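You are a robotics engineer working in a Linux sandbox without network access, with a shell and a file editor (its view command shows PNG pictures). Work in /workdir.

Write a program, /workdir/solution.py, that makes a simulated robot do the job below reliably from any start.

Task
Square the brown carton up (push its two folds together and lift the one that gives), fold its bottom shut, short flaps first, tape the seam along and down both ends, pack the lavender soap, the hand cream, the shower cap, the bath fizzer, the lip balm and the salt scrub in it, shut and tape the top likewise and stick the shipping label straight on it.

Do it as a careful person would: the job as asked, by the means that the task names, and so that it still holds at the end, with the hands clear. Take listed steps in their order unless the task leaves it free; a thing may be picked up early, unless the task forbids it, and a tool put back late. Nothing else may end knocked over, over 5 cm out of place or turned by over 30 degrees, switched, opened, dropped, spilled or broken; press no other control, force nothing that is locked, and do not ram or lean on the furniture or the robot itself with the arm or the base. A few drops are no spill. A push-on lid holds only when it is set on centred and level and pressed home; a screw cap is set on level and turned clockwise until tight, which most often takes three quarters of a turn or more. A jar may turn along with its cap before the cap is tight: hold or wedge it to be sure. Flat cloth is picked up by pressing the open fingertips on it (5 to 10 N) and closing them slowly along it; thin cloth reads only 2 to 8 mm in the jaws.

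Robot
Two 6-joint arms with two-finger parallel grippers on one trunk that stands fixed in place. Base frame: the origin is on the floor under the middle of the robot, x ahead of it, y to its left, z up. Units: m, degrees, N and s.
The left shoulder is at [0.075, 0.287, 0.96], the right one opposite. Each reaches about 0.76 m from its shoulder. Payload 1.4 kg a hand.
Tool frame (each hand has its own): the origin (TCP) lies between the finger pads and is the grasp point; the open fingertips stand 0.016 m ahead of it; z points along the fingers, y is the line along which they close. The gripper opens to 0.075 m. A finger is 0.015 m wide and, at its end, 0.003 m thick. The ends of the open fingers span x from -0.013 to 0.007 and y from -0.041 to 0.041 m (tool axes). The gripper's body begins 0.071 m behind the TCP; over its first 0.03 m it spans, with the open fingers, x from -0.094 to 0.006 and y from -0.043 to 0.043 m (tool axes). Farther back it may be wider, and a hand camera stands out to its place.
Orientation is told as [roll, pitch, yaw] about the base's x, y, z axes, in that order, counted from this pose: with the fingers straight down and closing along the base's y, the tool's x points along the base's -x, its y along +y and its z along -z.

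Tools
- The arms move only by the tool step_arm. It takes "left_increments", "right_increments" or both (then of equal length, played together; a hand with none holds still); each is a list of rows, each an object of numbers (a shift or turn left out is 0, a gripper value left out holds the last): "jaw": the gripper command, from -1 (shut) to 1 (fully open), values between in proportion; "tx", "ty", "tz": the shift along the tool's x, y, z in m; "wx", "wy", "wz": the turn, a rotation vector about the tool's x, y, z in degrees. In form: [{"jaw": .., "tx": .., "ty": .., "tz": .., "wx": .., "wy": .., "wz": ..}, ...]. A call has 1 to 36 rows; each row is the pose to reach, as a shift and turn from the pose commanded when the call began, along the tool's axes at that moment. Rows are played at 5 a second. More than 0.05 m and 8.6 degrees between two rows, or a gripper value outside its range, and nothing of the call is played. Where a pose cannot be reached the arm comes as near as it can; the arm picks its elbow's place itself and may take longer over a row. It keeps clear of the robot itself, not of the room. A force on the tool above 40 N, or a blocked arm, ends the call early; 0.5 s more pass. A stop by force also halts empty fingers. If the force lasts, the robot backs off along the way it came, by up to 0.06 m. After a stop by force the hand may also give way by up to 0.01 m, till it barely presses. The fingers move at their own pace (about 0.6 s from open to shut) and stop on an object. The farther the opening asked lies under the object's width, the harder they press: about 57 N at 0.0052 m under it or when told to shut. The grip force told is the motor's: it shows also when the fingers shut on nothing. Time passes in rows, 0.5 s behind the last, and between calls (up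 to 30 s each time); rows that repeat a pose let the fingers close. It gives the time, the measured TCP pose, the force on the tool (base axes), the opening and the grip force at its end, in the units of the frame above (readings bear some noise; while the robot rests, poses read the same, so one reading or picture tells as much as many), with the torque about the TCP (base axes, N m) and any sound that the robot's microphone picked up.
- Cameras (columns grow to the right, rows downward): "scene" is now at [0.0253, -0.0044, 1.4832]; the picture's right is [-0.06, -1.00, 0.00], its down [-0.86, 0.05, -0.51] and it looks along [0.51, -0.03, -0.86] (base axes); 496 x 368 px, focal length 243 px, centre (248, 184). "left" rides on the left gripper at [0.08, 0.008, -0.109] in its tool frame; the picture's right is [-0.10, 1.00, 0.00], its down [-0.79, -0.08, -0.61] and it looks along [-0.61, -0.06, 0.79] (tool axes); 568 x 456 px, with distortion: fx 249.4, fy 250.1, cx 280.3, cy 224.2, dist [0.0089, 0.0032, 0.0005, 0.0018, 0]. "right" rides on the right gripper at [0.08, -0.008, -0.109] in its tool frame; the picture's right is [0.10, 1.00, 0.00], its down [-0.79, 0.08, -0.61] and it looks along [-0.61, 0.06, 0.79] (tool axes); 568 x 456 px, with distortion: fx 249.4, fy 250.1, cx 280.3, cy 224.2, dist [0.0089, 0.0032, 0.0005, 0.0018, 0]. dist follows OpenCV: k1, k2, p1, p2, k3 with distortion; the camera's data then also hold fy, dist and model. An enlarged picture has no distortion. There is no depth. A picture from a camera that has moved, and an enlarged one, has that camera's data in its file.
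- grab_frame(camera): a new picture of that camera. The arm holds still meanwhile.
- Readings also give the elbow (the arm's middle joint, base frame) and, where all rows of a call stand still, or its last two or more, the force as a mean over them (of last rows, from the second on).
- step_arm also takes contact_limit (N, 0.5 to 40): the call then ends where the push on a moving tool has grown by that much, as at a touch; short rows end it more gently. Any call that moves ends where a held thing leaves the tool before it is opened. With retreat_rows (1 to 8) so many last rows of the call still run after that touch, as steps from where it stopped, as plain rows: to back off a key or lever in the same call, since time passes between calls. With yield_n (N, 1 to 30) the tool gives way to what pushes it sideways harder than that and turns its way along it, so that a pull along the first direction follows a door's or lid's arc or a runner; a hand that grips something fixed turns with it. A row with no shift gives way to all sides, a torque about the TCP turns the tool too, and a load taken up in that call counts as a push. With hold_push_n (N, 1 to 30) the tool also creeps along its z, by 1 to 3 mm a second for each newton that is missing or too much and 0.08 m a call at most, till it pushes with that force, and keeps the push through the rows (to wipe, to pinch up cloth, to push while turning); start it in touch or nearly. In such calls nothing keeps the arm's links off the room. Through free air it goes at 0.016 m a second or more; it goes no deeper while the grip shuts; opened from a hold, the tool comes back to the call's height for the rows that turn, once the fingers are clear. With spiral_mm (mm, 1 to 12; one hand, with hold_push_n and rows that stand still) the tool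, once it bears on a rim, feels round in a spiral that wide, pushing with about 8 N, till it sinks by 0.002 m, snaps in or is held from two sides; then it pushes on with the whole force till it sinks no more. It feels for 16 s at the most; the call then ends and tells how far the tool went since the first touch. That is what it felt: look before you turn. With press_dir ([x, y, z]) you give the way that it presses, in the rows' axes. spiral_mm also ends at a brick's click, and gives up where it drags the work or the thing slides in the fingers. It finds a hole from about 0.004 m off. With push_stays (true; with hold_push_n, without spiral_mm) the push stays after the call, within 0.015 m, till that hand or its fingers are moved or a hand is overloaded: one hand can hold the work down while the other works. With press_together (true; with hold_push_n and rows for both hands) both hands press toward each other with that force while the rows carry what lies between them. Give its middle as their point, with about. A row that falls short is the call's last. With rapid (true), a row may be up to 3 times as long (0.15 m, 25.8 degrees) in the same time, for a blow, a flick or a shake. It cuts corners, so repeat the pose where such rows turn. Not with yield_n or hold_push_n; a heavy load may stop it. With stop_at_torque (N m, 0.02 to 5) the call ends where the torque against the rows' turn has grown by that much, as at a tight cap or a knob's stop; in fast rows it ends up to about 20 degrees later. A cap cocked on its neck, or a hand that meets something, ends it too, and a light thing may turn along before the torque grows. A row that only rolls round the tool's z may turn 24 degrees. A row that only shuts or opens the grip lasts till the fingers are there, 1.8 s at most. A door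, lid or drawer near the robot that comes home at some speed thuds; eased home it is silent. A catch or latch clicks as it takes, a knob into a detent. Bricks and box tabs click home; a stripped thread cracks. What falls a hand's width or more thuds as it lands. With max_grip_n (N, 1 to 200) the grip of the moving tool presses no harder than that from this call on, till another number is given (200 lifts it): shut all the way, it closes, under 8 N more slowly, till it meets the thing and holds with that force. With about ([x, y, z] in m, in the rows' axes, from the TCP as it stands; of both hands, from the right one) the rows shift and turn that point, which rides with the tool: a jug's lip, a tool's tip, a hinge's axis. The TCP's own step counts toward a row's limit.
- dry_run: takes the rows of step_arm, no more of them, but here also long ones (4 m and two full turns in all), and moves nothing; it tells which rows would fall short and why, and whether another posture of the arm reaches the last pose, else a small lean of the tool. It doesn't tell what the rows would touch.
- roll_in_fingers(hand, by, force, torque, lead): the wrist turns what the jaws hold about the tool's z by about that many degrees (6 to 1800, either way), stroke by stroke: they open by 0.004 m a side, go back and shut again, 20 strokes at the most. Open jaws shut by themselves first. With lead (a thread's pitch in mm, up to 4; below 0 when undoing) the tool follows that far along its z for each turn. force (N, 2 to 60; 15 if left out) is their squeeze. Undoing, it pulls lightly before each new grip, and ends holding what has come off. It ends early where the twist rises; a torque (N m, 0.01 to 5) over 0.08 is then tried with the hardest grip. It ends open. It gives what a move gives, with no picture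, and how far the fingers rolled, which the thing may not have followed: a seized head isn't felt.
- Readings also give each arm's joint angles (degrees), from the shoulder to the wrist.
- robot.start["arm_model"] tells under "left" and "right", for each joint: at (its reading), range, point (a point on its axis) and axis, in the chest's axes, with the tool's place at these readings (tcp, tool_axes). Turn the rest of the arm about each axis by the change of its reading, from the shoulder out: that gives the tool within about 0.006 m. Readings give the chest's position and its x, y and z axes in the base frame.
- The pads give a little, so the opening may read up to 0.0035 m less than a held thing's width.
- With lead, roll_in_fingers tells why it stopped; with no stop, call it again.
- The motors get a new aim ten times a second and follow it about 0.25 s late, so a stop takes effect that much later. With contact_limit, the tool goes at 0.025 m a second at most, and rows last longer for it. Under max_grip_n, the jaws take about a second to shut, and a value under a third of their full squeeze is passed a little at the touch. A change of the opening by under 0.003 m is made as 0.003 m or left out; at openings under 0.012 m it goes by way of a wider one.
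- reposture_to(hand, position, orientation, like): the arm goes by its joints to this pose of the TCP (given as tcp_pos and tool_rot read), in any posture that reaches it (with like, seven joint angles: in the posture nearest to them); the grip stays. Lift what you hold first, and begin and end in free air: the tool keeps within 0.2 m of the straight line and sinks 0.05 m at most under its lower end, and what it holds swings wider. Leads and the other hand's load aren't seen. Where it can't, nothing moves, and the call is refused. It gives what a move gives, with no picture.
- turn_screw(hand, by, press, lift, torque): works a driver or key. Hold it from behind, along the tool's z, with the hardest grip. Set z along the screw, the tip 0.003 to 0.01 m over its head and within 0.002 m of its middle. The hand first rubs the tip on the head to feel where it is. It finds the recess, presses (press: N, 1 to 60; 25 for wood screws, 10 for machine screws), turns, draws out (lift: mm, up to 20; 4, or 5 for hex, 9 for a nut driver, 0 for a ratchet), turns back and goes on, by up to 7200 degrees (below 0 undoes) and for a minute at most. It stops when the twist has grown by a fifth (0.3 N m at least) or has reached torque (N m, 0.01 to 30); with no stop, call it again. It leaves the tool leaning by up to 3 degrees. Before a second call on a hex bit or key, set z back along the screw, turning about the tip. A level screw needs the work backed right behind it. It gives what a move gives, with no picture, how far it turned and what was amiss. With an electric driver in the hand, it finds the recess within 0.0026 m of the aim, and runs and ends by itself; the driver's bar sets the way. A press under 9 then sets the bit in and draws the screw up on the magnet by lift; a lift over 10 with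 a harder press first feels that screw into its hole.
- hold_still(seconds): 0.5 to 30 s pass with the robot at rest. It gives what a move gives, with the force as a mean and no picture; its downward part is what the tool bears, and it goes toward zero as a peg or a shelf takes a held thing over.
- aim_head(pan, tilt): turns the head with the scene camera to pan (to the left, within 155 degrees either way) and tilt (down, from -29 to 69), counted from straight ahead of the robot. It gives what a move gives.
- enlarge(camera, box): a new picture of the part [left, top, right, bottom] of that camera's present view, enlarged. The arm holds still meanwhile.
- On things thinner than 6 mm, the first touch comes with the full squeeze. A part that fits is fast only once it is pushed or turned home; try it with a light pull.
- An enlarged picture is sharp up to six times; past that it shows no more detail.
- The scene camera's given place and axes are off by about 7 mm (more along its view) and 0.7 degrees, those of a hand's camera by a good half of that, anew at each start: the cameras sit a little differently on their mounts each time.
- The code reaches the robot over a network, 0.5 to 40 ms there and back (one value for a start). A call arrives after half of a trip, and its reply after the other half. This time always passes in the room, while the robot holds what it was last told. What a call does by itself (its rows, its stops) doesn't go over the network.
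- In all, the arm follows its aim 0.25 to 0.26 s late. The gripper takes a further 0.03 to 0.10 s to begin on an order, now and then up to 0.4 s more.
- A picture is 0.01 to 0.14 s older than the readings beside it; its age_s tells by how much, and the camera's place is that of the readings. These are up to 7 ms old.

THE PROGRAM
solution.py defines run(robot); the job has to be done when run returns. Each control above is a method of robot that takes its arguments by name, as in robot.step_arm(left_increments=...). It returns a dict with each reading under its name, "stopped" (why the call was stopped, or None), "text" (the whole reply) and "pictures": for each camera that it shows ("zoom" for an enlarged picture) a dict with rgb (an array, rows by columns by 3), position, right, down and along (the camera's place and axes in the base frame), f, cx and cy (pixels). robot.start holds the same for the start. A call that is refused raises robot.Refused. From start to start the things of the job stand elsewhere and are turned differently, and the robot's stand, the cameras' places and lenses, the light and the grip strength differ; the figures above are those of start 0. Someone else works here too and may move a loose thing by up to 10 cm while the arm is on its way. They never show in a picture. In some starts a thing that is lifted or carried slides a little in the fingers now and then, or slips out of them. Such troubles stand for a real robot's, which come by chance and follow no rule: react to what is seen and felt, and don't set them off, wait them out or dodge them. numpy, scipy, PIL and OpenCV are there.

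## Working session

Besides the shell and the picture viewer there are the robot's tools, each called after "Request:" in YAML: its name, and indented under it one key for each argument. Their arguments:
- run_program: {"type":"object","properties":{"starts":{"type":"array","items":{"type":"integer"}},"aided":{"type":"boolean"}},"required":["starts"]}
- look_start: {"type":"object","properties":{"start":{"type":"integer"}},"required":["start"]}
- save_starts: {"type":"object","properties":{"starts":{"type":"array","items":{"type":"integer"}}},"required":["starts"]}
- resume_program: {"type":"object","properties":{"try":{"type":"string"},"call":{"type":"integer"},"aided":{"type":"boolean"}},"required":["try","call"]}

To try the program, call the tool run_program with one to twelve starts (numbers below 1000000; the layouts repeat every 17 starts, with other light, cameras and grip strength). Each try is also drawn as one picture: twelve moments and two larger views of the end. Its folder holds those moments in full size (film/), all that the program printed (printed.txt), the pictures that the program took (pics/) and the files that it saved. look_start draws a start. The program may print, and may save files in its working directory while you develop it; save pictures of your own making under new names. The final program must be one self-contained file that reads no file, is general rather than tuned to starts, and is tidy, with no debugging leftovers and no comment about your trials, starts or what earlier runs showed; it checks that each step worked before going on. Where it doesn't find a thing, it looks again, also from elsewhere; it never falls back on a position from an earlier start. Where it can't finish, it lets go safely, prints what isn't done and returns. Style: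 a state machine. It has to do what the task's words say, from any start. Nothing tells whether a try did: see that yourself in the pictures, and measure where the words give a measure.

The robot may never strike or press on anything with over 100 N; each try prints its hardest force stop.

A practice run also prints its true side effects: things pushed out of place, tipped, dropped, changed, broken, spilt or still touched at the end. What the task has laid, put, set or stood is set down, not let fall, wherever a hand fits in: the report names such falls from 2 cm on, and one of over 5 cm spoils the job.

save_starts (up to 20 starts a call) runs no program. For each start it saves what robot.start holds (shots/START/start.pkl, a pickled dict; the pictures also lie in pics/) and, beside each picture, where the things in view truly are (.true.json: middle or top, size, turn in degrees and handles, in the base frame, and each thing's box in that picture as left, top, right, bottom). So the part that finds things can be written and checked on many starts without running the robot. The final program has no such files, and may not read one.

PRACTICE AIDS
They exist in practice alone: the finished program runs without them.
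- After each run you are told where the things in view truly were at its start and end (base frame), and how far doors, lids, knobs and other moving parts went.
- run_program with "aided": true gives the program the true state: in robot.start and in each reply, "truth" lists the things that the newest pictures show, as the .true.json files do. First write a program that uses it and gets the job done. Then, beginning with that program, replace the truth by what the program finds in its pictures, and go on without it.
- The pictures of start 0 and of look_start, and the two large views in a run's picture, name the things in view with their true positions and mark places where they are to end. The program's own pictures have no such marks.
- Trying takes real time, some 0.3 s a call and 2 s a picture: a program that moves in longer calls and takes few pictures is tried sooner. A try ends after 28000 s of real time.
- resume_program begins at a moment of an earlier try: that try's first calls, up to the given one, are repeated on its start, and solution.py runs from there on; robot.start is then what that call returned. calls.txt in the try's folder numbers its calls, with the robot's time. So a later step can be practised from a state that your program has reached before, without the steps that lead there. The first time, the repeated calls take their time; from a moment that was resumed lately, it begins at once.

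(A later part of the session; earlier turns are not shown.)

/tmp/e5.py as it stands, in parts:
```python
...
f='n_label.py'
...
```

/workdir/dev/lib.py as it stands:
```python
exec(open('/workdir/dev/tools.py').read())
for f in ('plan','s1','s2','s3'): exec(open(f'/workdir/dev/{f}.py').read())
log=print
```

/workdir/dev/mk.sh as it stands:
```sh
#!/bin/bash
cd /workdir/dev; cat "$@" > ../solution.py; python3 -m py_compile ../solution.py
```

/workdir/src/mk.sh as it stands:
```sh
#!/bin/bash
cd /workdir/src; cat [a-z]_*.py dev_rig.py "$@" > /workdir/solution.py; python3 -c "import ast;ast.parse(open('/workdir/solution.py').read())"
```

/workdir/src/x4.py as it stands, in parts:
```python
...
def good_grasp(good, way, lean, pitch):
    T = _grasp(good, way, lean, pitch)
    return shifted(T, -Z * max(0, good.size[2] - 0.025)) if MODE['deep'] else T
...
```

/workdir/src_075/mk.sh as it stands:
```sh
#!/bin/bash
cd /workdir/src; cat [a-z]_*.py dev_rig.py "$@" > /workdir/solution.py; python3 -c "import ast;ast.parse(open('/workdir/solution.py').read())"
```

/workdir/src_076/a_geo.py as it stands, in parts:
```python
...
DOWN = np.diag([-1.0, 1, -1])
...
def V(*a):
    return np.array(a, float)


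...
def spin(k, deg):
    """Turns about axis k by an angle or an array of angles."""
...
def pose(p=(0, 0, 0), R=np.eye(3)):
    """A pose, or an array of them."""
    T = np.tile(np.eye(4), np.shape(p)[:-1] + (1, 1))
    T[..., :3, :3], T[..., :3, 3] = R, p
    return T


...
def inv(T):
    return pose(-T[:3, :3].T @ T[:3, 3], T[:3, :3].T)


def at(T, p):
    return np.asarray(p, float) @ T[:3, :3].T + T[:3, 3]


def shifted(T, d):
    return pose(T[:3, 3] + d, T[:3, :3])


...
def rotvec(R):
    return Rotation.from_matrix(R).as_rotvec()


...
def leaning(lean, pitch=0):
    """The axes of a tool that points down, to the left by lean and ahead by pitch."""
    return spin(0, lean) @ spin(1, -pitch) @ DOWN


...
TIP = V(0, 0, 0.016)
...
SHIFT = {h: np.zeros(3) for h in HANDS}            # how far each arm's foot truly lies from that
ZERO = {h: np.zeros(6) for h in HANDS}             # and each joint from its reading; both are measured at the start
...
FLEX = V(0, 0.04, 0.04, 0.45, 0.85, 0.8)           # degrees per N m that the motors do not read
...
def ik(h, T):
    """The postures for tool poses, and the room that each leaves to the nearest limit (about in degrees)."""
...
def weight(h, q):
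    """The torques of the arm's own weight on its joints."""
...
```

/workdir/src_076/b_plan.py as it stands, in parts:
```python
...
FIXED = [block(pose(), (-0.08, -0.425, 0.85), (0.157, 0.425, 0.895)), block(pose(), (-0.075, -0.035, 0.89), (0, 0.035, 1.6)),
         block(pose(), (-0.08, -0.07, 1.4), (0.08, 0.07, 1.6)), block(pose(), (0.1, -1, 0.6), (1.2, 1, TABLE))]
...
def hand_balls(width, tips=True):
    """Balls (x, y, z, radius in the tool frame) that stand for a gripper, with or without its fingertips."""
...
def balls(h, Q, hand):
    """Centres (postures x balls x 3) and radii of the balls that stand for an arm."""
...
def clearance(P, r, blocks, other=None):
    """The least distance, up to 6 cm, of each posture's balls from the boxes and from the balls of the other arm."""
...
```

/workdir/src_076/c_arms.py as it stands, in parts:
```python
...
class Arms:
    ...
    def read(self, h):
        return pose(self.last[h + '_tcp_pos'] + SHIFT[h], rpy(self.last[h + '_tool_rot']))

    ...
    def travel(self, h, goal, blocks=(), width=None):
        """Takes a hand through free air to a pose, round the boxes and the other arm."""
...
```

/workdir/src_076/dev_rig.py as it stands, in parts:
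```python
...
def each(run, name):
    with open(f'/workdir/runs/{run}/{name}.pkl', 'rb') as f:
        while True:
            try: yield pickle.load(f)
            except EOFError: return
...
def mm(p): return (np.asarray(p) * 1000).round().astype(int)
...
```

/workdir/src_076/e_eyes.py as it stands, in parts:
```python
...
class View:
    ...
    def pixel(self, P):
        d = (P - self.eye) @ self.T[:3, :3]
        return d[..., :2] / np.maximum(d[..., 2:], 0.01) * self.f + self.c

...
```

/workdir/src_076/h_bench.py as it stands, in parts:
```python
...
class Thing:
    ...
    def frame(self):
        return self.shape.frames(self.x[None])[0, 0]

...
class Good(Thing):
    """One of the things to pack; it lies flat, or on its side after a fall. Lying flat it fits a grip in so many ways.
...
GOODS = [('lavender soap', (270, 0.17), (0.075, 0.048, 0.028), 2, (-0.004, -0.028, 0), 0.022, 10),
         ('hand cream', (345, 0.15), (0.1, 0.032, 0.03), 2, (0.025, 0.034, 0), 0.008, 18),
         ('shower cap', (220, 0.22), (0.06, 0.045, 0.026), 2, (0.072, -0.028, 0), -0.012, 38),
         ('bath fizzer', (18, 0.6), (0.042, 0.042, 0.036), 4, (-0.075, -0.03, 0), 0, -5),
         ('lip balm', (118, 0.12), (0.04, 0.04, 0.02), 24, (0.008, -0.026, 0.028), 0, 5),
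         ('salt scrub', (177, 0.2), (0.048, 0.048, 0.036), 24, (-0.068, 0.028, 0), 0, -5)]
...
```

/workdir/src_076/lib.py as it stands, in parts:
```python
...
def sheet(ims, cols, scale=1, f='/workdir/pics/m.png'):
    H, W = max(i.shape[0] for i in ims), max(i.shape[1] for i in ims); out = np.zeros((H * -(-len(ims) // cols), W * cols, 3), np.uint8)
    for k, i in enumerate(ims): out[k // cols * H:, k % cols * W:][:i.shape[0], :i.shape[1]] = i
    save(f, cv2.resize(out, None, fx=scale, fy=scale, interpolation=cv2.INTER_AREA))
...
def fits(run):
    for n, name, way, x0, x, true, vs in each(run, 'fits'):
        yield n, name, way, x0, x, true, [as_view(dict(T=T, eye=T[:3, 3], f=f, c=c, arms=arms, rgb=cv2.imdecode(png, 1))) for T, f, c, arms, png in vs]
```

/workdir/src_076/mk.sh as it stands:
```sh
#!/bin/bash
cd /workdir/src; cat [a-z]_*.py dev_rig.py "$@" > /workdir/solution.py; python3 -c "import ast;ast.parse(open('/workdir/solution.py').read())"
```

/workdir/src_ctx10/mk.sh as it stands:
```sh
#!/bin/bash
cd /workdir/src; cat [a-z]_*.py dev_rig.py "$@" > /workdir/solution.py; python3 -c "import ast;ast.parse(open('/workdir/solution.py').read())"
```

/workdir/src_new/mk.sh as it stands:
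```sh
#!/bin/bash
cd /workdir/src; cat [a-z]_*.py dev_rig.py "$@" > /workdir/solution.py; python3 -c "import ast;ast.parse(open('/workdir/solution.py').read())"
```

```bash
cd /workdir
cat src/f_fit.py; sed -n 1,73p src/e_eyes.py; sed -n 178,205p src/e_eyes.py; cat src/lib.py | head -70
```

```text
class Solid:
    """A box or an upright cylinder between two corners: points on its edges, the edges' directions, and its faces."""

    def __init__(self, lo, hi, round=False, step=0.009, frame=np.eye(4)):
        middle, half, self.box = (V(*lo) + V(*hi)) / 2, (V(*hi) - V(*lo)) / 2, (frame, lo, hi)
        if round:
            a = np.linspace(0, 360, int(6.3 * half[0] / step) + 6, endpoint=False)
            out = np.c_[cos(a), sin(a), 0 * a]
            P, D = np.r_[out + Z, out - Z], np.tile(np.cross(Z, out), (2, 1))
            N = np.r_[out, [Z, -Z]]
        else:
            counts = np.rint(2 * half / step).astype(int)
            rows = [(np.roll([(2 * i + 1) / n - 1, a, b], k), np.eye(3)[k]) for k, n in enumerate(counts) for i in range(n) for a in (-1, 1) for b in (-1, 1)]
            (P, D), N = np.array(rows).transpose(1, 0, 2), np.r_[np.eye(3), -np.eye(3)]
        self.points, self.along, self.normals = at(frame, middle + P * half), D @ frame[:3, :3].T, N @ frame[:3, :3].T
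        self.offsets = self.normals @ at(frame, middle) + np.linalg.norm(N * half, axis=1) - 0.0006

    def above(self, z):
        """Leaves out the edges up to a height."""
        self.points, self.along = (a[self.points[:, 2] > z] for a in (self.points, self.along))
        return self

    def hides(self, eye, P):
        """Which points lie in or behind it."""
        gap_to_face, rate = self.offsets - self.normals @ eye, (P - eye) @ self.normals.T + 1e-12
        enter = np.where(rate < 0, gap_to_face / rate, 0).max(1)
        return enter < np.minimum(np.where(rate > 0, gap_to_face / rate, 1).min(1), 1)


class Plate(Solid):
    """A level sheet with a convex outline, given anticlockwise."""

    def __init__(self, outline, low, high):
        A = np.c_[outline, np.full(len(outline), low)]
        B = np.roll(A, -1, 0)
        runs = [np.linspace(a, b, 2 + int(np.linalg.norm(b - a) / 0.005))[1:-1] for a, b in zip(A, B)]
        along, self.box = np.array([unit(d) for d in B - A]), (np.eye(4), A.min(0), (*A.max(0)[:2], high))
        self.points, self.along = np.concatenate(runs), np.repeat(along, [len(run) for run in runs], 0)
        self.normals = np.r_[np.cross(along, Z), [Z, -Z]]
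        self.offsets = np.r_[(self.normals[:-2] * A).sum(1), high, -low] - 0.0006


SHELF = Solid((-0.08, -0.425, 0.85), (0.157, 0.425, 0.895))     # the plate that the arms stand on


class Shape:
    """A thing made of solids. Its measures begin with x, y and heading; frames(x) places the solids for rows x of them,
    unless they stand together in the frame that lies at base from there.

    Its size is about its radius; the paint, if it has a telling one, is a hue and the least saturation."""

    def __init__(self, solids, size, paint=None, frames=None, base=np.eye(4)):
        self.solids, self.size, self.paint = solids, size, paint
        self.frames = frames or (lambda x: np.repeat((flat(*x.T[:3], TABLE + x[:, 3:].sum(1)) @ base)[:, None], len(solids), 1))
        self.count = sum(len(s.points) for s in solids)

    def points(self, x, keep=None):
        parts = np.split(np.ones(self.count, bool) if keep is None else keep, np.cumsum([len(s.points) for s in self.solids])[:-1])
        frames = self.frames(x).transpose(1, 0, 3, 2)
        return (np.concatenate([s.points[k] @ F[:, :3, :3] + F[:, 3:, :3] for s, k, F in zip(self.solids, parts, frames)], 1),
                np.concatenate([s.along[k] @ F[:, :3, :3] for s, k, F in zip(self.solids, parts, frames)], 1))

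    def middle(self, x):
        return self.points(x[None])[0][0].mean(0)

    def blocks(self, x):
        return [block(F @ s.box[0], *s.box[1:]) for s, F in zip(self.solids, self.frames(x[None])[0])]

    def hides(self, x, eye, P):
        return np.any([s.hides(at(inv(F), eye), at(inv(F), P)) for s, F in zip(self.solids, self.frames(x[None])[0])], 0)

    def visible(self, view, x, others=()):
        """The points that show past the arms and the other things; with None for these, all that face the camera."""
        P = self.points(x[None])[0][0]
        keep = ~np.any([shape.hides(y, view.eye, P) for shape, y in [(self, x), *(others or ())]], 0)
        if others is not None:
            keep[keep] = view.shows(P[keep]) & ~SHELF.hides(view.eye, P[keep])
        return keep

    def agreement(self, view, rows, keep, blur):
        P, along = self.points(rows, keep)
        edges = view.match(P, along, blur).mean(1)
        if self.paint is None:
            return edges
        return 0.75 * edges + 0.5 * np.minimum(view.tinted(P + 0.15 * (P.mean(1, keepdims=True) - P), self.paint, blur).mean(1), 0.5)

    def scores(self, views, rows, x, blur, others=(), most=400):
        """For rows of measures near x: the sum of the agreement of the points that show; and how many these are."""
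        total, count = np.zeros(len(rows)), 0
        for view in views:
            keep = self.visible(view, x, others)
            shown = keep.sum()
            if shown:
                keep[np.random.default_rng(0).permutation(np.flatnonzero(keep))[most:]] = False
                total += shown * np.concatenate([self.agreement(view, rows[k:k + 500], keep, blur) for k in range(0, len(rows), 500)])
            count += shown
        return total, count

    def rate(self, views, x, others=()):
        """How much speaks for the measures x, their mean agreement with the pictures, and the number of points that show."""
        total, count = self.scores(views, x[None], x, 0.0012, others, self.count)
        return total[0] - 0.15 * count, total[0] / max(count, 1), count

    def refine(self, views, x, spread, others=(), blur=0.006):
        """Draws measures round x again and again, each time closer about the best ones."""
        rng, centre, width = np.random.default_rng(0), x, spread
        for blur in np.geomspace(blur, 0.001, 9):
            rows = x + width * rng.normal(size=(60 + 25 * np.count_nonzero(spread), len(x)))
            total, count = self.scores(views, rows, x, blur, others, 300)
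            total -= 0.15 * (((rows - centre) / (spread + 1e-9)) ** 2).sum(1)
            best = rows[np.argsort(-total)[:len(rows) // 12]]
            x, width = best.mean(0), 0.7 * best.std(0) + 0.35 * width
        return x

    def search(self, views, x, reach, spread=(), others=(), tries=4):
        """The best fit within the reach (x, y, heading) of x; the spread is that of its further measures."""
        step = 0.012 * min(1, self.size / 0.06) * V(1, 1, 70 / self.size)
        xs, ys, turns = (np.arange(-int(r / s), int(r / s) + 1) * s for r, s in zip(reach, step))
        moves, middle = np.stack(np.meshgrid(xs, ys, 0), -1).reshape(-1, 3), self.middle(x)
        if self.paint and len(moves) > 200:
            moves = moves[np.argsort(-sum(view.tinted(middle + moves, self.paint, self.size / 2) for view in views))[:200]]
        groups, wide = [], max(reach[:2]) > 0.05
        for group in np.array_split(turns, 1 + int(reach[2] / 15)):
            rows = x + np.pad((moves[:, None] + group[:, None] * Z).reshape(-1, 3), ((0, 0), (0, len(x) - 3)))
            total, count = self.scores(views, rows, np.r_[x[:2], x[2] + group.mean(), x[3:]], step[0] / 2, None if wide else others, 130)
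            groups.append((rows, total / max(count, 1)))
        (rows, total), found = map(np.concatenate, zip(*groups)), []
        for _ in range(min(tries, len(rows))):
            best = rows[total.argmax()]
            total[np.all(np.abs(rows - best)[:, :3] < 1.6 * step, 1)] = -np.inf
            found.append(self.refine(views, best, np.r_[0.6 * step * (V(*reach) > 0), spread, np.zeros(len(x))][:len(x)], others, step[0] / 2))
        return max(found, key=lambda y: self.rate(views, y, others)[0])


# ------------------------------------------------------------------- sight

class View:
    """A picture freed of distortion, the camera's pose, and the balls that stand for the arms in it."""

    def __init__(self, picture, T, arms):
        self.T, self.eye, self.arms = T, T[:3, 3], arms
        self.f, self.c = V(picture['f'], picture.get('fy', picture['f'])), V(picture['cx'], picture['cy']) - 0.5
        self.rgb, self.nearest, self.tints = np.ascontiguousarray(picture['rgb'], np.uint8), None, {}
        if 'dist' in picture:
            K = np.array([[self.f[0], 0, self.c[0]], [0, self.f[1], self.c[1]], [0, 0, 1]])
            maps = cv2.initUndistortRectifyMap(K, V(*picture['dist']), None, K, self.rgb.shape[1::-1], cv2.CV_32FC1)
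            self.rgb = cv2.remap(self.rgb, *maps, cv2.INTER_CUBIC, borderMode=cv2.BORDER_REPLICATE)

    def pixel(self, P):
        d = (P - self.eye) @ self.T[:3, :3]
        return d[..., :2] / np.maximum(d[..., 2:], 0.01) * self.f + self.c

    def ray(self, uv):
        return np.c_[(uv - self.c) / self.f, np.ones(len(uv))] @ self.T[:3, :3].T

    def shows(self, P, margin=0.007):
        """Which points lie in the picture and not behind an arm."""
        (O, r), d, uv = self.arms, P - self.eye, self.pixel(P)
        far, apart = np.linalg.norm(d, axis=1, keepdims=True), np.linalg.norm(O - self.eye, axis=1)
        t = d / far @ (O - self.eye).T
        behind = (apart ** 2 - t * t < (r + margin) ** 2) & (t > 0) & (t < far + r) & (apart > r + 0.03)
        return ~behind.any(1) & np.all((uv > 3) & (uv < V(*self.rgb.shape[1::-1]) - 4), 1)

    def edges(self):
        """For twelve directions, at twice the picture's size: the distance to the nearest edge that runs so, in eighths of a pixel."""
        if self.nearest is None:
            fine = cv2.resize(np.log(self.rgb.astype(np.float32) + 25), None, fx=2, fy=2, interpolation=cv2.INTER_CUBIC)
            fine = cv2.GaussianBlur(fine, (0, 0), 1.5)
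            dx, dy = (cv2.Sobel(fine, -1, *d) / 4 for d in ((1, 0), (0, 1)))
            a, b = (cv2.GaussianBlur(m.mean(2), (0, 0), 1) for m in (dx * dx - dy * dy, 2 * dx * dy))
            steep, across = np.hypot(a, b) ** 0.5, np.arctan2(b, a) / 2
            least = max(0.011, 2.2 * np.median(steep))
            edge = cv2.Canny(*((steep * f(across) * 2e4).astype(np.int16) for f in (np.cos, np.sin)), least * 2e4, least * 3.5e4, L2gradient=True) > 0
            maps = [cv2.distanceTransform(1 - (edge & (np.abs(wrap(np.degrees(across) + 90 - 15 * k, 180)) < 16)).astype(np.uint8), cv2.DIST_L2, 5) for k in range(12)]
            self.nearest = np.minimum(np.array(maps) * 4, 255).astype(np.uint8)
        return self.nearest

    def match(self, P, along, blur):
        """How well points on edges that run along given directions agree with the picture; blur is in metres."""
        nearest, uv = self.edges(), self.pixel(P)
        d = self.pixel(P + 0.002 * along) - uv
        k = np.rint(np.arctan2(d[..., 1], d[..., 0]) * 12 / np.pi).astype(int)
        u, v = (np.clip((uv[..., i] * 2 + 1).astype(int), 0, nearest.shape[2 - i] - 1) for i in (0, 1))
        width = max(1.2, blur * self.f[0] / np.linalg.norm(P.reshape(-1, 3)[::17].mean(0) - self.eye))
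        bell = np.exp(-0.5 * (np.arange(256) / 8 / min(width, 14)) ** 2)
        return bell[nearest[k % 12, v, u]] - 0.4 * bell[nearest[(k + 6) % 12, v, u]]

    def tinted(self, P, paint, blur):
        """How much the picture has of a paint (hue, least saturation) round the points."""
        key = paint, max(1, round(blur * self.f[0] / np.linalg.norm(P.reshape(-1, 3)[0] - self.eye)))
        if key not in self.tints:
            hue, saturation, light = cv2.cvtColor(self.rgb.astype(np.float32), cv2.COLOR_RGB2HSV).transpose(2, 0, 1)
            tint = np.clip((saturation - paint[1]) / 0.1, 0, 1) * np.exp(-(wrap(hue - paint[0]) / 24) ** 4) * (light > 35)
            self.tints[key] = cv2.GaussianBlur(tint, (0, 0), key[1])
        u, v = np.moveaxis(np.clip(self.pixel(P) + 0.5, 0, V(*self.rgb.shape[1::-1]) - 1).astype(int), -1, 0)
        return self.tints[key][v, u]

    def colour(self, P):
        u, v = np.clip(self.pixel(P) + 0.5, 0, V(*self.rgb.shape[1::-1]) - 1).astype(int).T
        return cv2.blur(self.rgb, (5, 5))[v, u] + 1.0

    def features(self):
        keys, signs = cv2.SIFT_create(1500, contrastThreshold=0.02).detectAndCompute(cv2.cvtColor(self.rgb, cv2.COLOR_RGB2GRAY), None)
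        uv = np.array([k.pt for k in keys]) - 0.25
        ok = self.shows(self.eye + 3 * self.ray(uv), 0.012)
        return (uv[ok] - self.c) / self.f, np.sqrt(signs[ok] / signs[ok].sum(1, keepdims=True))

class Eyes:
    """The three cameras. The head keeps still, so that what is found out about its pose stays true."""

    def __init__(self, g):
        self.g, self.mount = g, {}
        g.call('aim_head', pan=0, tilt=55)
        picture = g.call('grab_frame', camera='scene')['pictures']['scene']
        self.whole = View(picture, given_pose(picture), self.arms())

    def arms(self, bare=None):
        return tuple(np.concatenate(parts) for parts in zip(*[self.g.body(h, h != bare) for h in HANDS]))

    def head(self, point, radius):
        """An enlarged picture of what lies within the radius of a point."""
        whole, size = self.whole, V(*self.whole.rgb.shape[1::-1])
        half = size / 2 * np.clip(2 * radius * whole.f[0] / ((point - whole.eye) @ whole.T[:3, 2]) / size[1], 0.2, 1)
        middle = np.clip(whole.pixel(point), half, size - half)
        picture = self.g.call('enlarge', camera='scene', box=[int(v) for v in (*(middle - half), *(middle + half))])['pictures']['zoom']
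        return View(picture, whole.T, self.arms())

    def hand(self, h):
        picture = self.g.call('grab_frame', camera=h)['pictures'][h]
        mount = self.mount.setdefault(h, inv(self.g.read(h)) @ given_pose(picture))
        return View(picture, self.g.tcp(h) @ mount, self.arms(h))

    def calibrate(self):
        """Finds how far the joints' readings and the cameras' given poses are off, from pictures of the room."""
        g, shots = self.g, []
import glob, json
for f in sorted(glob.glob('/workdir/src/[a-z]_*.py')) + ['/workdir/src/dev_rig.py']: exec(open(f).read())
exec(open('/workdir/dev/tools.py').read().split('\n', 1)[1])
log = print
def as_view(d):
    v = View.__new__(View); v.__dict__.update(d); v.nearest = None; v.tints = {}; return v
def cal(run):
    views, shots, mount = pickle.load(open(f'/workdir/runs/{run}/cal.pkl', 'rb')); return [as_view(v) for v in views], shots, mount
def sheet(ims, cols, scale=1, f='/workdir/pics/m.png'):
    H, W = max(i.shape[0] for i in ims), max(i.shape[1] for i in ims); out = np.zeros((H * -(-len(ims) // cols), W * cols, 3), np.uint8)
    for k, i in enumerate(ims): out[k // cols * H:, k % cols * W:][:i.shape[0], :i.shape[1]] = i
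    save(f, cv2.resize(out, None, fx=scale, fy=scale, interpolation=cv2.INTER_AREA))
class FakeG:
    def correct(self, h, shift, zero): SHIFT[h] += shift; ZERO[h] += zero
def recal(run):
    for h in HANDS: SHIFT[h] *= 0; ZERO[h] *= 0
    views, shots, mount = cal(run); e = Eyes.__new__(Eyes); e.g = FakeG(); e.mount = mount; e.whole = as_view(views[0].__dict__); e.solve(views, shots)
    for v, T in zip(views, [e.whole.T] * 4 + [fk(h, q + ZERO[h]) @ e.mount[h] for h, q in shots]): v.T, v.eye = T, T[:3, 3]
    e.views = views; return e
def six(D): return f'{(D[:3,3]*1000).round(1)} {np.degrees(rotvec(D[:3,:3])).round(2)}'
def gauge(views,T):
    tr=truths(T); items=[]; names=[n for n in ('gun','carton','tray','feeder') if n in tr]
    for v in views:
        for n in names:
            shape,y=tr[n]; k=shape.visible(v,y,[tr[m] for m in names if m!=n]); k[::2]=False
            if k.sum()>20: items.append((v,*[a[0] for a in shape.points(y[None],k)]))
    rng=np.random.default_rng(0); g=np.zeros(6); w=V(*[.006]*3,*[.012]*3); C=pose([.45,.1,.75])
    for blur in np.geomspace(.01,.001,14):
        rows=g+w*rng.normal(size=(250,6)); G=np.array([C@nudge(r)@inv(C) for r in rows]); RT=G[:,:3,:3].transpose(0,2,1)
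        tot=sum(v.match(p@RT+G[:,None,:3,3],d@RT,blur).sum(1) for v,p,d in items); b=rows[np.argsort(-tot)[:20]]; g,w=b.mean(0),.7*b.std(0)+.4*w
    return C@nudge(g)@inv(C),six(nudge(g)),(tot.max()/sum(len(p) for _,p,_ in items)).round(2)

def survey(run):
    views, truth, head, mount, zero = pickle.load(open(f'/workdir/runs/{run}/survey.pkl', 'rb')); return [as_view(v) for v in views], truth
def overlay(view, *pairs, scale=2, crop=False):
    im = cv2.resize(view.rgb, None, fx=scale, fy=scale, interpolation=cv2.INTER_CUBIC); allp = []
    for shape, x in pairs:
        seen = shape.visible(view, V(*x)); P, D = shape.points(V(*x)[None], seen)
        if not seen.any(): continue
        for p, m in zip((view.pixel(P[0]) + .5) * scale - .5, view.match(P, D, 0)[0]):
            cv2.circle(im, tuple((p * 8).round().astype(int)), 9, (0, 255, 0) if m > .3 else (255, 0, 255), -1, cv2.LINE_AA, 3); allp.append(p)
    if crop and allp:
        lo, hi = np.maximum(np.min(allp, 0) - 25, 0).astype(int), (np.max(allp, 0) + 25).astype(int); im = im[lo[1]:hi[1], lo[0]:hi[0]]
    return np.ascontiguousarray(im)
def survey2(run):
    vs, T, hs, G, c = pickle.load(open(f'/workdir/runs/{run}/survey2.pkl', 'rb')); return [as_view(v) for v in vs], T, [as_view(v) for v in hs], G
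def best_views(views, shape, x, n):
    return sorted(views, key=lambda v: -shape.visible(v, x).sum() / np.linalg.norm(v.eye - V(*x[:2], TABLE)))[:n]
HEAD11 = nudge(np.r_[V(10.7, -9, 15.7) / 1000, np.radians([-.73, .52, -.14])])
def old_views(run):
    tr = [(n, T) for n, k, T in each(run, 'truth') if k == 'enlarge']; fs = sorted(glob.glob(f'/workdir/runs/{run}/pics/*zoom.png'))[-len(tr):]
    st = {d['n']: d for d in each(run, 'states')} if os.path.exists(f'/workdir/runs/{run}/states.pkl') else {}
    for (n, T), f in zip(tr, fs):
        pic = load(f); arms = np.zeros((0, 3)), np.zeros(0)
        if n - 1 in st: arms = [np.concatenate(p) for p in zip(*[swept(h, [shifted(st[n - 1]['aim'][h], V(.01, -.002, .004))], hand_balls(.03)) for h in HANDS])]
        yield n, View(pic, given_pose(pic) @ HEAD11, arms), T
def fits(run):
    for n, name, way, x0, x, true, vs in each(run, 'fits'):
        yield n, name, way, x0, x, true, [as_view(dict(T=T, eye=T[:3, 3], f=f, c=c, arms=arms, rgb=cv2.imdecode(png, 1))) for T, f, c, arms, png in vs]
```

```bash
cd /workdir/src && cat > /tmp/a.py <<'EOF'
exec(open('/workdir/src/lib.py').read())
ims=[]
def crop(v,p,r=.09):
    u=v.pixel(V(*p)); s=r*v.f[0]/np.linalg.norm(V(*p)-v.eye)
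    M=np.array([[200/s,0,200-u[0]*200/s],[0,200/s,200-u[1]*200/s]]); return cv2.warpAffine(v.rgb,M,(400,400),flags=cv2.INTER_CUBIC)
for run,ns,p in (('076_start0',(592,595,599),(.597,-.188,.771)),('076_start2',(581,582),(.492,-.23,.781)),('076_start6',(508,),(.4,-.113,.755))):
    for n,name,way,x0,x,true,vs in fits(run):
        if n in ns:
            ims.append(crop(vs[0],p)); print(run,n,len(vs))
sheet(ims,3)
EOF
python3 /tmp/a.py
```

```text
076_start0 592 1
076_start0 595 2
076_start0 599 3
076_start2 581 1
076_start2 582 1
076_start6 508 1
```

View /workdir/pics/m.png

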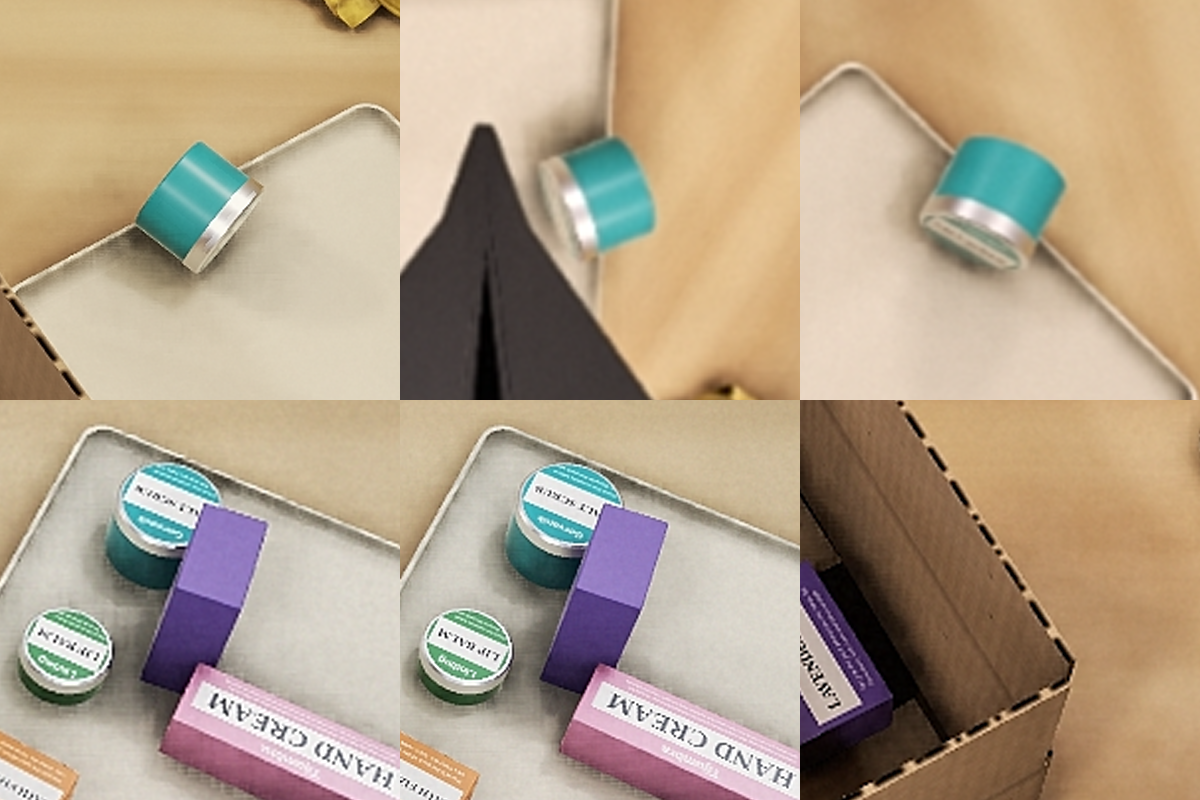

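```bash
cd /workdir/src && cat > /tmp/a.py <<'EOF'
exec(open('/workdir/src/lib.py').read())
for run in sorted(glob.glob('/workdir/runs/07[4-7]_*')):
    try: d=list(each(run.split('/')[-1],'states'))[-1]; print(run[-10:], mm(d['SHIFT']['right']), d['ZERO']['right'].round(1), mm(d['SHIFT']['left']))
    except Exception as e: pass
d=[d for d in each('076_start15','states') if d['n']==516][0]
SHIFT.update(d['SHIFT']); ZERO.update(d['ZERO'])
good=Good(*GOODS[2]); good.x=V(.192,-.158,17)
G=good.frame@good_grasp(good,0,0,-30)
for up in (.06,.05,.04,.028,0):
    T=shifted(G,up*Z); q=ik('right',T)[0]; hb=hand_balls(.067)
    P,r=balls('right',q,hb); c=[clearance(P[:,[i]],r[[i]],FIXED[:1])[0] for i in range(len(r))]
    qr=q-ZERO['right']-FLEX*weight('right',q); P2,_=balls('right',qr,hb); P2=P2-SHIFT['right']; c2=[clearance(P2[:,[i]],r[[i]],FIXED[:1])[0] for i in range(len(r))]
    print(up, mm(at(T,TIP)), 'true',mm(min(c)),np.argmin(c),mm(P[0,np.argmin(c)]),'read',mm(min(c2)),np.argmin(c2),mm(P2[0,np.argmin(c2)]),len(r))
EOF
python3 /tmp/a.py; sed -n 1,200p a_geo.py | grep -n "def \|^[A-Z_, ]* = " | cut -c1-160; cat fake.py | cut -c1-200 | head -80
```

```text
074_start1 [-1  2  9] [ 0.3  0.3  0.4 -1.4  0.3 -4.5] [ 6 -1  5]
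74_start11 [9 1 5] [-0.1 -0.3  0.8  0.9 -0.3 -0.3] [10 -2  2]
074_start8 [14  5  1] [ 0.7 -0.5  0.2  3.1  2.7  0.4] [-5  2  4]
074_start9 [ 9 -2  5] [ 0.2  0.3  0.2  1.5 -0.   1.6] [-5  4  9]
75_start10 [ 3  1 10] [-0.3  0.6  0.4 -0.5 -0.7 -2.7] [ 8 -2  7]
75_start11 [9 1 5] [-0.1 -0.1  0.5  1.1 -0.2 -0.3] [10 -2  2]
075_start5 [-4 -1  6] [-0.2  0.1 -0.  -1.3 -0.6 -0.1] [-4  1  7]
075_start6 [ 7 -5  5] [-1.   0.2  0.2  0.9 -3.6  0.7] [15  2  2]
076_start0 [ 7 -6  5] [-0.6  0.3 -0.   1.2 -2.2  5.6] [-2  1  8]
76_start15 [0 0 8] [ 0.   0.4  0.3 -1.   0.1  0.2] [ 7 -4  7]
076_start2 [-4 -4  9] [ 0.6  0.3  0.3 -1.8  1.1  3.3] [ 7 -1  6]
076_start6 [ 7 -5  5] [-1.1  0.2  0.1  0.9 -3.7  0.7] [15  3  2]
0.06 [ 177 -163  813] true 20 35 [ 177 -123  836] read 21 35 [ 177 -123  834] 66
0.05 [ 177 -163  803] true 24 38 [ 188 -116  842] read 25 38 [ 188 -116  840] 66
0.04 [ 177 -163  793] true 28 38 [ 188 -116  832] read 30 38 [ 188 -116  830] 66
0.028 [ 177 -163  781] true 29 62 [ 169 -165  943] read 27 62 [ 170 -165  940] 66
0 [ 177 -163  753] true 3 62 [ 169 -165  915] read 2 62 [ 170 -165  912] 66
11:X, Y, Z = np.eye(3)
12:DOWN = np.diag([-1.0, 1, -1])
13:TABLE = 0.74
20:def V(*a):
24:def unit(v):
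28:def sin(deg):
32:def cos(deg):
36:def wrap(deg, period=360):
40:def heading(v):
44:def turn(axis, deg):
48:def spin(k, deg):
50:    R = np.zeros(np.shape(deg) + (3, 3))
58:def axes(z, x=None, y=None):
65:def pose(p=(0, 0, 0), R=np.eye(3)):
67:    T = np.tile(np.eye(4), np.shape(p)[:-1] + (1, 1))
72:def flat(x, y, yaw, z=TABLE):
78:def spot_of(T):
82:def inv(T):
86:def at(T, p):
90:def shifted(T, d):
94:def about(T, point, axis, deg):
95:    R = turn(axis, deg)
99:def rotvec(R):
103:def gap(A, B):
108:def blend(A, B, s):
109:    R = Rotation.from_rotvec(rotvec(A[:3, :3].T @ B[:3, :3]) * s).as_matrix()
113:def leaning(lean, pitch=0):
118:def block(T, lo, hi):
125:HANDS = ('left', 'right')
126:SIDE = {'left': 1.0, 'right': -1.0}
127:OTHER = {'left': 'right', 'right': 'left'}
128:FLANGE = np.array([[0.0, 0, 1], [0, 1, 0], [-1, 0, 0]])
129:TOOL = V(0.044, 0, 0.1663)
130:TIP = V(0, 0, 0.016)
131:LIMITS = np.array([[-148, 173], [-88, 118], [2, 175], [-88, 88], [2, 178], [-118, 118.0]])
132:SHOULDER = {h: V(0.06, 0.3 * s, 0.96) for h, s in SIDE.items()}
133:SHIFT = {h: np.zeros(3) for h in HANDS}            # how far each arm's foot truly lies from that
134:ZERO = {h: np.zeros(6) for h in HANDS}             # and each joint from its reading; both are measured at the start
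135:SERVO = np.radians(V(350, 330, 330, 17, 17, 10))   # N m per degree between a joint and its command
136:FLEX = V(0, 0.04, 0.04, 0.45, 0.85, 0.8)           # degrees per N m that the motors do not read
139:def rpy(angles):
143:def tip(p, R, side=0.0):
148:def tip_of(T, side=0.0):
152:def links(h, Q):
166:def fk(h, q):
171:def ik(h, T):
176:    M = spin(2, -swing) @ R @ FLANGE.T
184:    Q = np.stack([-s * swing, q2, q3, wrap(pitch - q2 - q3 + 90), 90 + s * yaw, -s * roll], -1)
190:def jacobian(h, q, point):
199:def weight(h, q):
exec(open('/workdir/src/lib.py').read())
LAY = pickle.load(open('/workdir/dev/lay2.pkl', 'rb'))
import re
LINES = {}
for f_ in sorted(glob.glob('/workdir/src/[a-z]_*.py'))[::-1]:
    ls = open(f_).read().split('\n')
    for n_ in re.findall(r'def (\w+)', '\n'.join(ls)): LINES[n_] = lambda n, ls=ls: ls[n - 1].strip()[2:42] if n <= len(ls) else ''
class FakeRobot:
    class Refused(Exception): pass
    start = {'t': 0}
class Fake(Dev):
    snaps = False
    def __init__(self, k, verbose=False):
        self.w = dict.fromkeys(HANDS, .075); self.P = dict(PARK); self.notes = []; self.state = ''; self.k = k; self.t = 0
        Eyes.__init__ = lambda s, g: None; Dev.__init__(self, FakeRobot); self.sent = dict(PARK); self.aim = dict(PARK)
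        L = LAY[k]; self.carton.x[:3] = L['carton'][:3]
        for t, n in ((self.gun, 'gun'), (self.feeder, 'feeder'), (self.tray, 'tray'), (self.leaflet, 'leaflet')): t.x = V(*L[n][:3])
        self.gun.x = spot_of(flat(*self.gun.x) @ pose(ROLL))
        G = pickle.load(open('/workdir/dev/goods.pkl', 'rb'))[k]
        for t in self.goods: t.x = V(*G[t.name])
        self.things = self.everything() + self.goods; self.edge = V(np.clip(L['leaflet'][0] - .58, .19, .27), self.gun.x[1] + .075, TRAY.points(self.tray.x[None])[0][0, :, 1].min())
        for t in self.things: t.lost = False
        self.eyes.mount = {h: pose([.08, .008 * s, -.109], axes([-.61, -.06 * s, .79], x=V(-.1 * s, 1, 0))) for h, s in SIDE.items()}; self.eyes.hand = lambda h: log('   cam', mm(at(inv(self.carton.fr
    def read(self, h): return self.P[h]
    def tcp(self, h): return self.P[h]
    def joints(self, h): return ik(h, self.P[h])[0]
    def command(self, h, T): return T
    def learn(self, *a): pass
    def width(self, h): return self.w[h]
    def force(self, h): return self.push[h]
    def look(self, thing, hand=None, hidden=False): thing.before = []
    def enter(self, job, state):
        self.flush(); self.state = state + ('^' if self.carton.way == UPRIGHT else ''); self.worst = {}; log('==', self.state, brief(self.carton.x))
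        if state in self.stop_at: raise SystemExit
    def flush(self):
        if self.state:
            bad = [f'{k} {v[0]:.0f}@{v[1]}' for k, v in self.worst.items() if v[0] < {'room': 3, 'clear': 4, 'apart': 15}[k.split()[1]]]
            if bad: self.notes.append(f'{self.state}: ' + ', '.join(bad))
    def show(self, *a, **k): pass
    def touch(self, h, way, force=3, step=0): self.P[h] = self.aim[h] = self.sent[h] = shifted(self.aim[h], Z * max(way[2] * .75, TABLE - tip_of(self.aim[h])[2]))
    def send(self, rows, width, options):
        f = sys._getframe(1)
        while f.f_code.co_name in ('send', 'move', '<genexpr>', 'follow', 'swing', 'grip', 'settle', 'roll', 'hover', 'press'): f = f.f_back
        where = f'{f.f_code.co_name}:{f.f_back.f_code.co_name}' if f.f_code.co_name == 'travel' else f.f_code.co_name
        for h in width:
            self.w[h] = width[h] or {'pinch': .0035, 'stand_up': .0035, 'grip_gun': .018, 'pick': self.goods and self.goods[0].size[1]}.get(where, 0)
        self.t += .5 + .2 * len(next(iter(rows.values())))
        for h, R in rows.items(): self.P[h] = self.sent[h] = self.aim[h] = R[-1][0]
        for h, R in rows.items():
            Q, room = ik(h, np.array([T for T, _ in R])); b = balls(h, Q, np.r_[hand_balls(self.w[h]), self.load[h].balls])
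            but = [self.carton] + {'take_gun': [self.gun], 'grip_gun': [self.gun], 'put_back': [self.gun], 'pick': self.goods[:1] + [self.tray], 'peel_label': [self.feeder]}.get(where, [])
            vals = [('room', room.min(), ''), ('apart', 1000 * clearance(*b, [], self.body(OTHER[h])).min() if len(rows) == 1 else 1000 * clearance(b[0][-1:], b[1], [], self.body(OTHER[h])).min(), '')
            vals += [('clear', 1000 * clearance(*b, t.blocks()).min(), '/' + t.name) for t in self.things if t not in but] + [('clear', 1000 * clearance(*b, FIXED[:3]).min(), '/robot')]
            for n, v, tag in vals: self.worst[h[0] + ' ' + n] = min(self.worst.get(h[0] + ' ' + n, (99, '')), (v, where + tag + ' «' + LINES.get(f.f_code.co_name, lambda n: '')(f.f_lineno) + '»'))
        self.heard += 'snap'
        if self.load['left'].mass > .4 and 'left' in rows: self.high = max(getattr(self, 'high', 0), max(at(T, self.load['left'].middle)[2] for T, _ in rows['left']))
def tape_holds(g):
    S = g.carton.frame; g.look_from('left', at(S, (.1135, 0, g.carton.rim - .014)), S[:3, :3] @ V(-1, 0, -0.7), 0.2); return True
def gun_slip(g): return np.eye(4)
def find_label(g, F, reach): return F if reach[2] > 10 else None
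def dry(k, verbose=False, stop=()):
    global log
    log = print if verbose else lambda *a: LOG.append(' '.join(map(str, a))); LOG.clear()
    g = Fake(k); g.stop_at = stop; job = Job(g); job.done |= {'calibrate', 'survey'}; job.gun_home = g.gun.x; t0 = time.time()
    try: job.run()
    except SystemExit: pass
    g.flush(); places = [l for l in LOG if l.startswith(('== square', '== overbend', '== far_flap', '== pack', 'TROUBLE'))]
    print(f'--- {k} robot {g.t:.0f}s cpu {time.time() - t0:.0f}s high {getattr(g, "high", 0):.2f}', *dict.fromkeys(' '.join(l.split()[1:5]) if l[0] == '=' else l for l in places), sep=' | ')
    for n in dict.fromkeys(g.notes): print('   ', n)
    return g
LOG = []
if __name__ == '__main__':
    for k in sys.argv[1].split(','): dry(int(k), 'v' in sys.argv[2:], sys.argv[2:])
```

```bash
cd /workdir/src && cat > x5.py <<'EOF'
import re
def trial(g, job):
    h = 'right'; out = []
    g.travel(h, pose([.35, -.25, .9], DOWN))
    for y, yaw, lean, pitch in ((-.16, 18, 0, -30), (-.25, 0, 0, 0), (-.25, 0, 0, -45), (-.2, 90, 0, 0), (-.16, 70, 20, 0), (-.16, 70, -20, 0), (-.05, 30, 0, -15), (-.3, -70, 0, 0)):
        for z in (.765, .79, .82, .85, .88, .92):
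          for jaw in (1, -1):
            Ts = [pose([x, y, z], spin(2, yaw) @ leaning(lean, pitch)) for x in np.linspace(.3, .125, 36)]
            steps = [inv(g.sent[h]) @ T for T in Ts]
            rows = [dict(zip(('tx', 'ty', 'tz', 'wx', 'wy', 'wz'), map(float, (*D[:3, 3], *np.degrees(rotvec(D[:3, :3]))))), jaw=jaw) for D in steps]
            try: text = g.robot.dry_run(right_increments=rows)['text']
            except g.robot.Refused as e: text = 'REFUSED ' + str(e)
            out.append((y, yaw, lean, pitch, z, jaw, Ts, text))
    pickle.dump(out, open('probe.pkl', 'wb'))
EOF
./mk.sh x5.py
```

```text
(no output)
```

Request:
run_program:
  starts: [15]
  aided: true

```text
start 15: the program ran to its end; ended at 4 s after 99 calls; force stops 0; side effects: none; picture: runs/078_start15/film.png
truly, at the start (base frame, m): brown carton middle [0.29, 0.23, 0.742], turned -90.0 degrees; lavender soap middle [0.244, -0.321, 0.758], turned 18.0 degrees; brown carton inside top [0.245, 0.23, 0.818], turned -90.0 degrees; hand cream middle [0.236, -0.235, 0.759], turned 12.0 degrees; shower cap middle [0.195, -0.158, 0.757], turned 18.0 degrees; bath fizzer middle [0.306, -0.128, 0.762], turned 12.0 degrees; lip balm middle [0.336, -0.208, 0.754], turned 15.0 degrees; salt scrub middle [0.344, -0.291, 0.762], turned 15.0 degrees; shipping label middle [0.489, 0.355, 0.815], turned -90.0 degrees; brown carton left wall middle [0.29, 0.265, 0.748], turned to 2.0 degrees (shut 90.0, open 0.0); brown carton left top flap middle [0.375, 0.265, 0.748], turned to 0.0 degrees (shut 90.0, open 0.0); brown carton front top flap middle [0.379, 0.23, 0.742], turned to 0.0 degrees (shut 90.0, open 0.0); brown carton left bottom flap middle [0.205, 0.265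, 0.748], turned to 0.0 degrees (shut 90.0, open 0.0); brown carton right wall middle [0.29, 0.045, 0.744], turned to 2.0 degrees (shut 90.0, open 0.0); brown carton right top flap middle [0.375, 0.045, 0.744], turned to -0.0 degrees (shut 90.0, open 0.0); brown carton front bottom flap middle [0.201, 0.23, 0.742], turned to 0.0 degrees (shut 90.0, open 0.0)
truly, at the end (base frame, m): brown carton middle [0.29, 0.23, 0.742], turned -90.0 degrees; lavender soap middle [0.244, -0.321, 0.758], turned 18.0 degrees; brown carton inside top [0.245, 0.23, 0.818], turned -90.0 degrees; hand cream middle [0.236, -0.235, 0.759], turned 12.0 degrees; shower cap middle [0.195, -0.158, 0.757], turned 18.0 degrees; bath fizzer middle [0.306, -0.128, 0.762], turned 12.0 degrees; lip balm middle [0.336, -0.208, 0.754], turned 15.0 degrees; salt scrub middle [0.344, -0.291, 0.762], turned 15.0 degrees; shipping label middle [0.489, 0.355, 0.815], turned -90.0 degrees; gift tray middle [0.27, -0.226, 0.745], turned 15.0 degrees; brown carton left wall middle [0.29, 0.265, 0.748], turned to 2.0 degrees (shut 90.0, open 0.0); brown carton left top flap middle [0.375, 0.265, 0.748], turned to 0.0 degrees (shut 90.0, open 0.0); brown carton front top flap middle [0.379, 0.23, 0.742], turned to 0.0 degrees (shut 90.0, open 0.0); brown carton left bottom flap middle [0.205, 0.265, 0.748], turned to 0.0 degrees (shut 90.0, open 0.0); brown carton front bottom flap middle [0.201, 0.23, 0.742], turned to 0.0 degrees (shut 90.0, open 0.0); brown carton back wall middle [0.29, 0.08, 0.751], turned to 178.0 degrees (shut 90.0, open 0.0)
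truly, parts that move: brown carton left wall turns from 90 (shut) to 0 (open) degrees: 2 at the start, 2 to 2 on the way, 2 at the end; brown carton left top flap turns from 90 (shut) to 0 (open) degrees: 0 at the start, 0 to 0 on the way, 0 at the end; brown carton front top flap turns from 90 (shut) to 0 (open) degrees: 0 at the start, 0 to 0 on the way, 0 at the end; brown carton left bottom flap turns from 90 (shut) to 0 (open) degrees: 0 at the start, 0 to 0 on the way, 0 at the end; brown carton right wall turns from 90 (shut) to 0 (open) degrees: 2 at the start, 2 to 2 on the way, 2 at the end; brown carton right top flap turns from 90 (shut) to 0 (open) degrees: -0 at the start, -0 to -0 on the way, -0 at the end; brown carton front bottom flap turns from 90 (shut) to 0 (open) degrees: 0 at the start, 0 to 0 on the way, 0 at the end; brown carton back wall turns from 90 (shut) to 0 (open) degrees: 178 at the start, 178 to 178 on the way, 178 at the end
```

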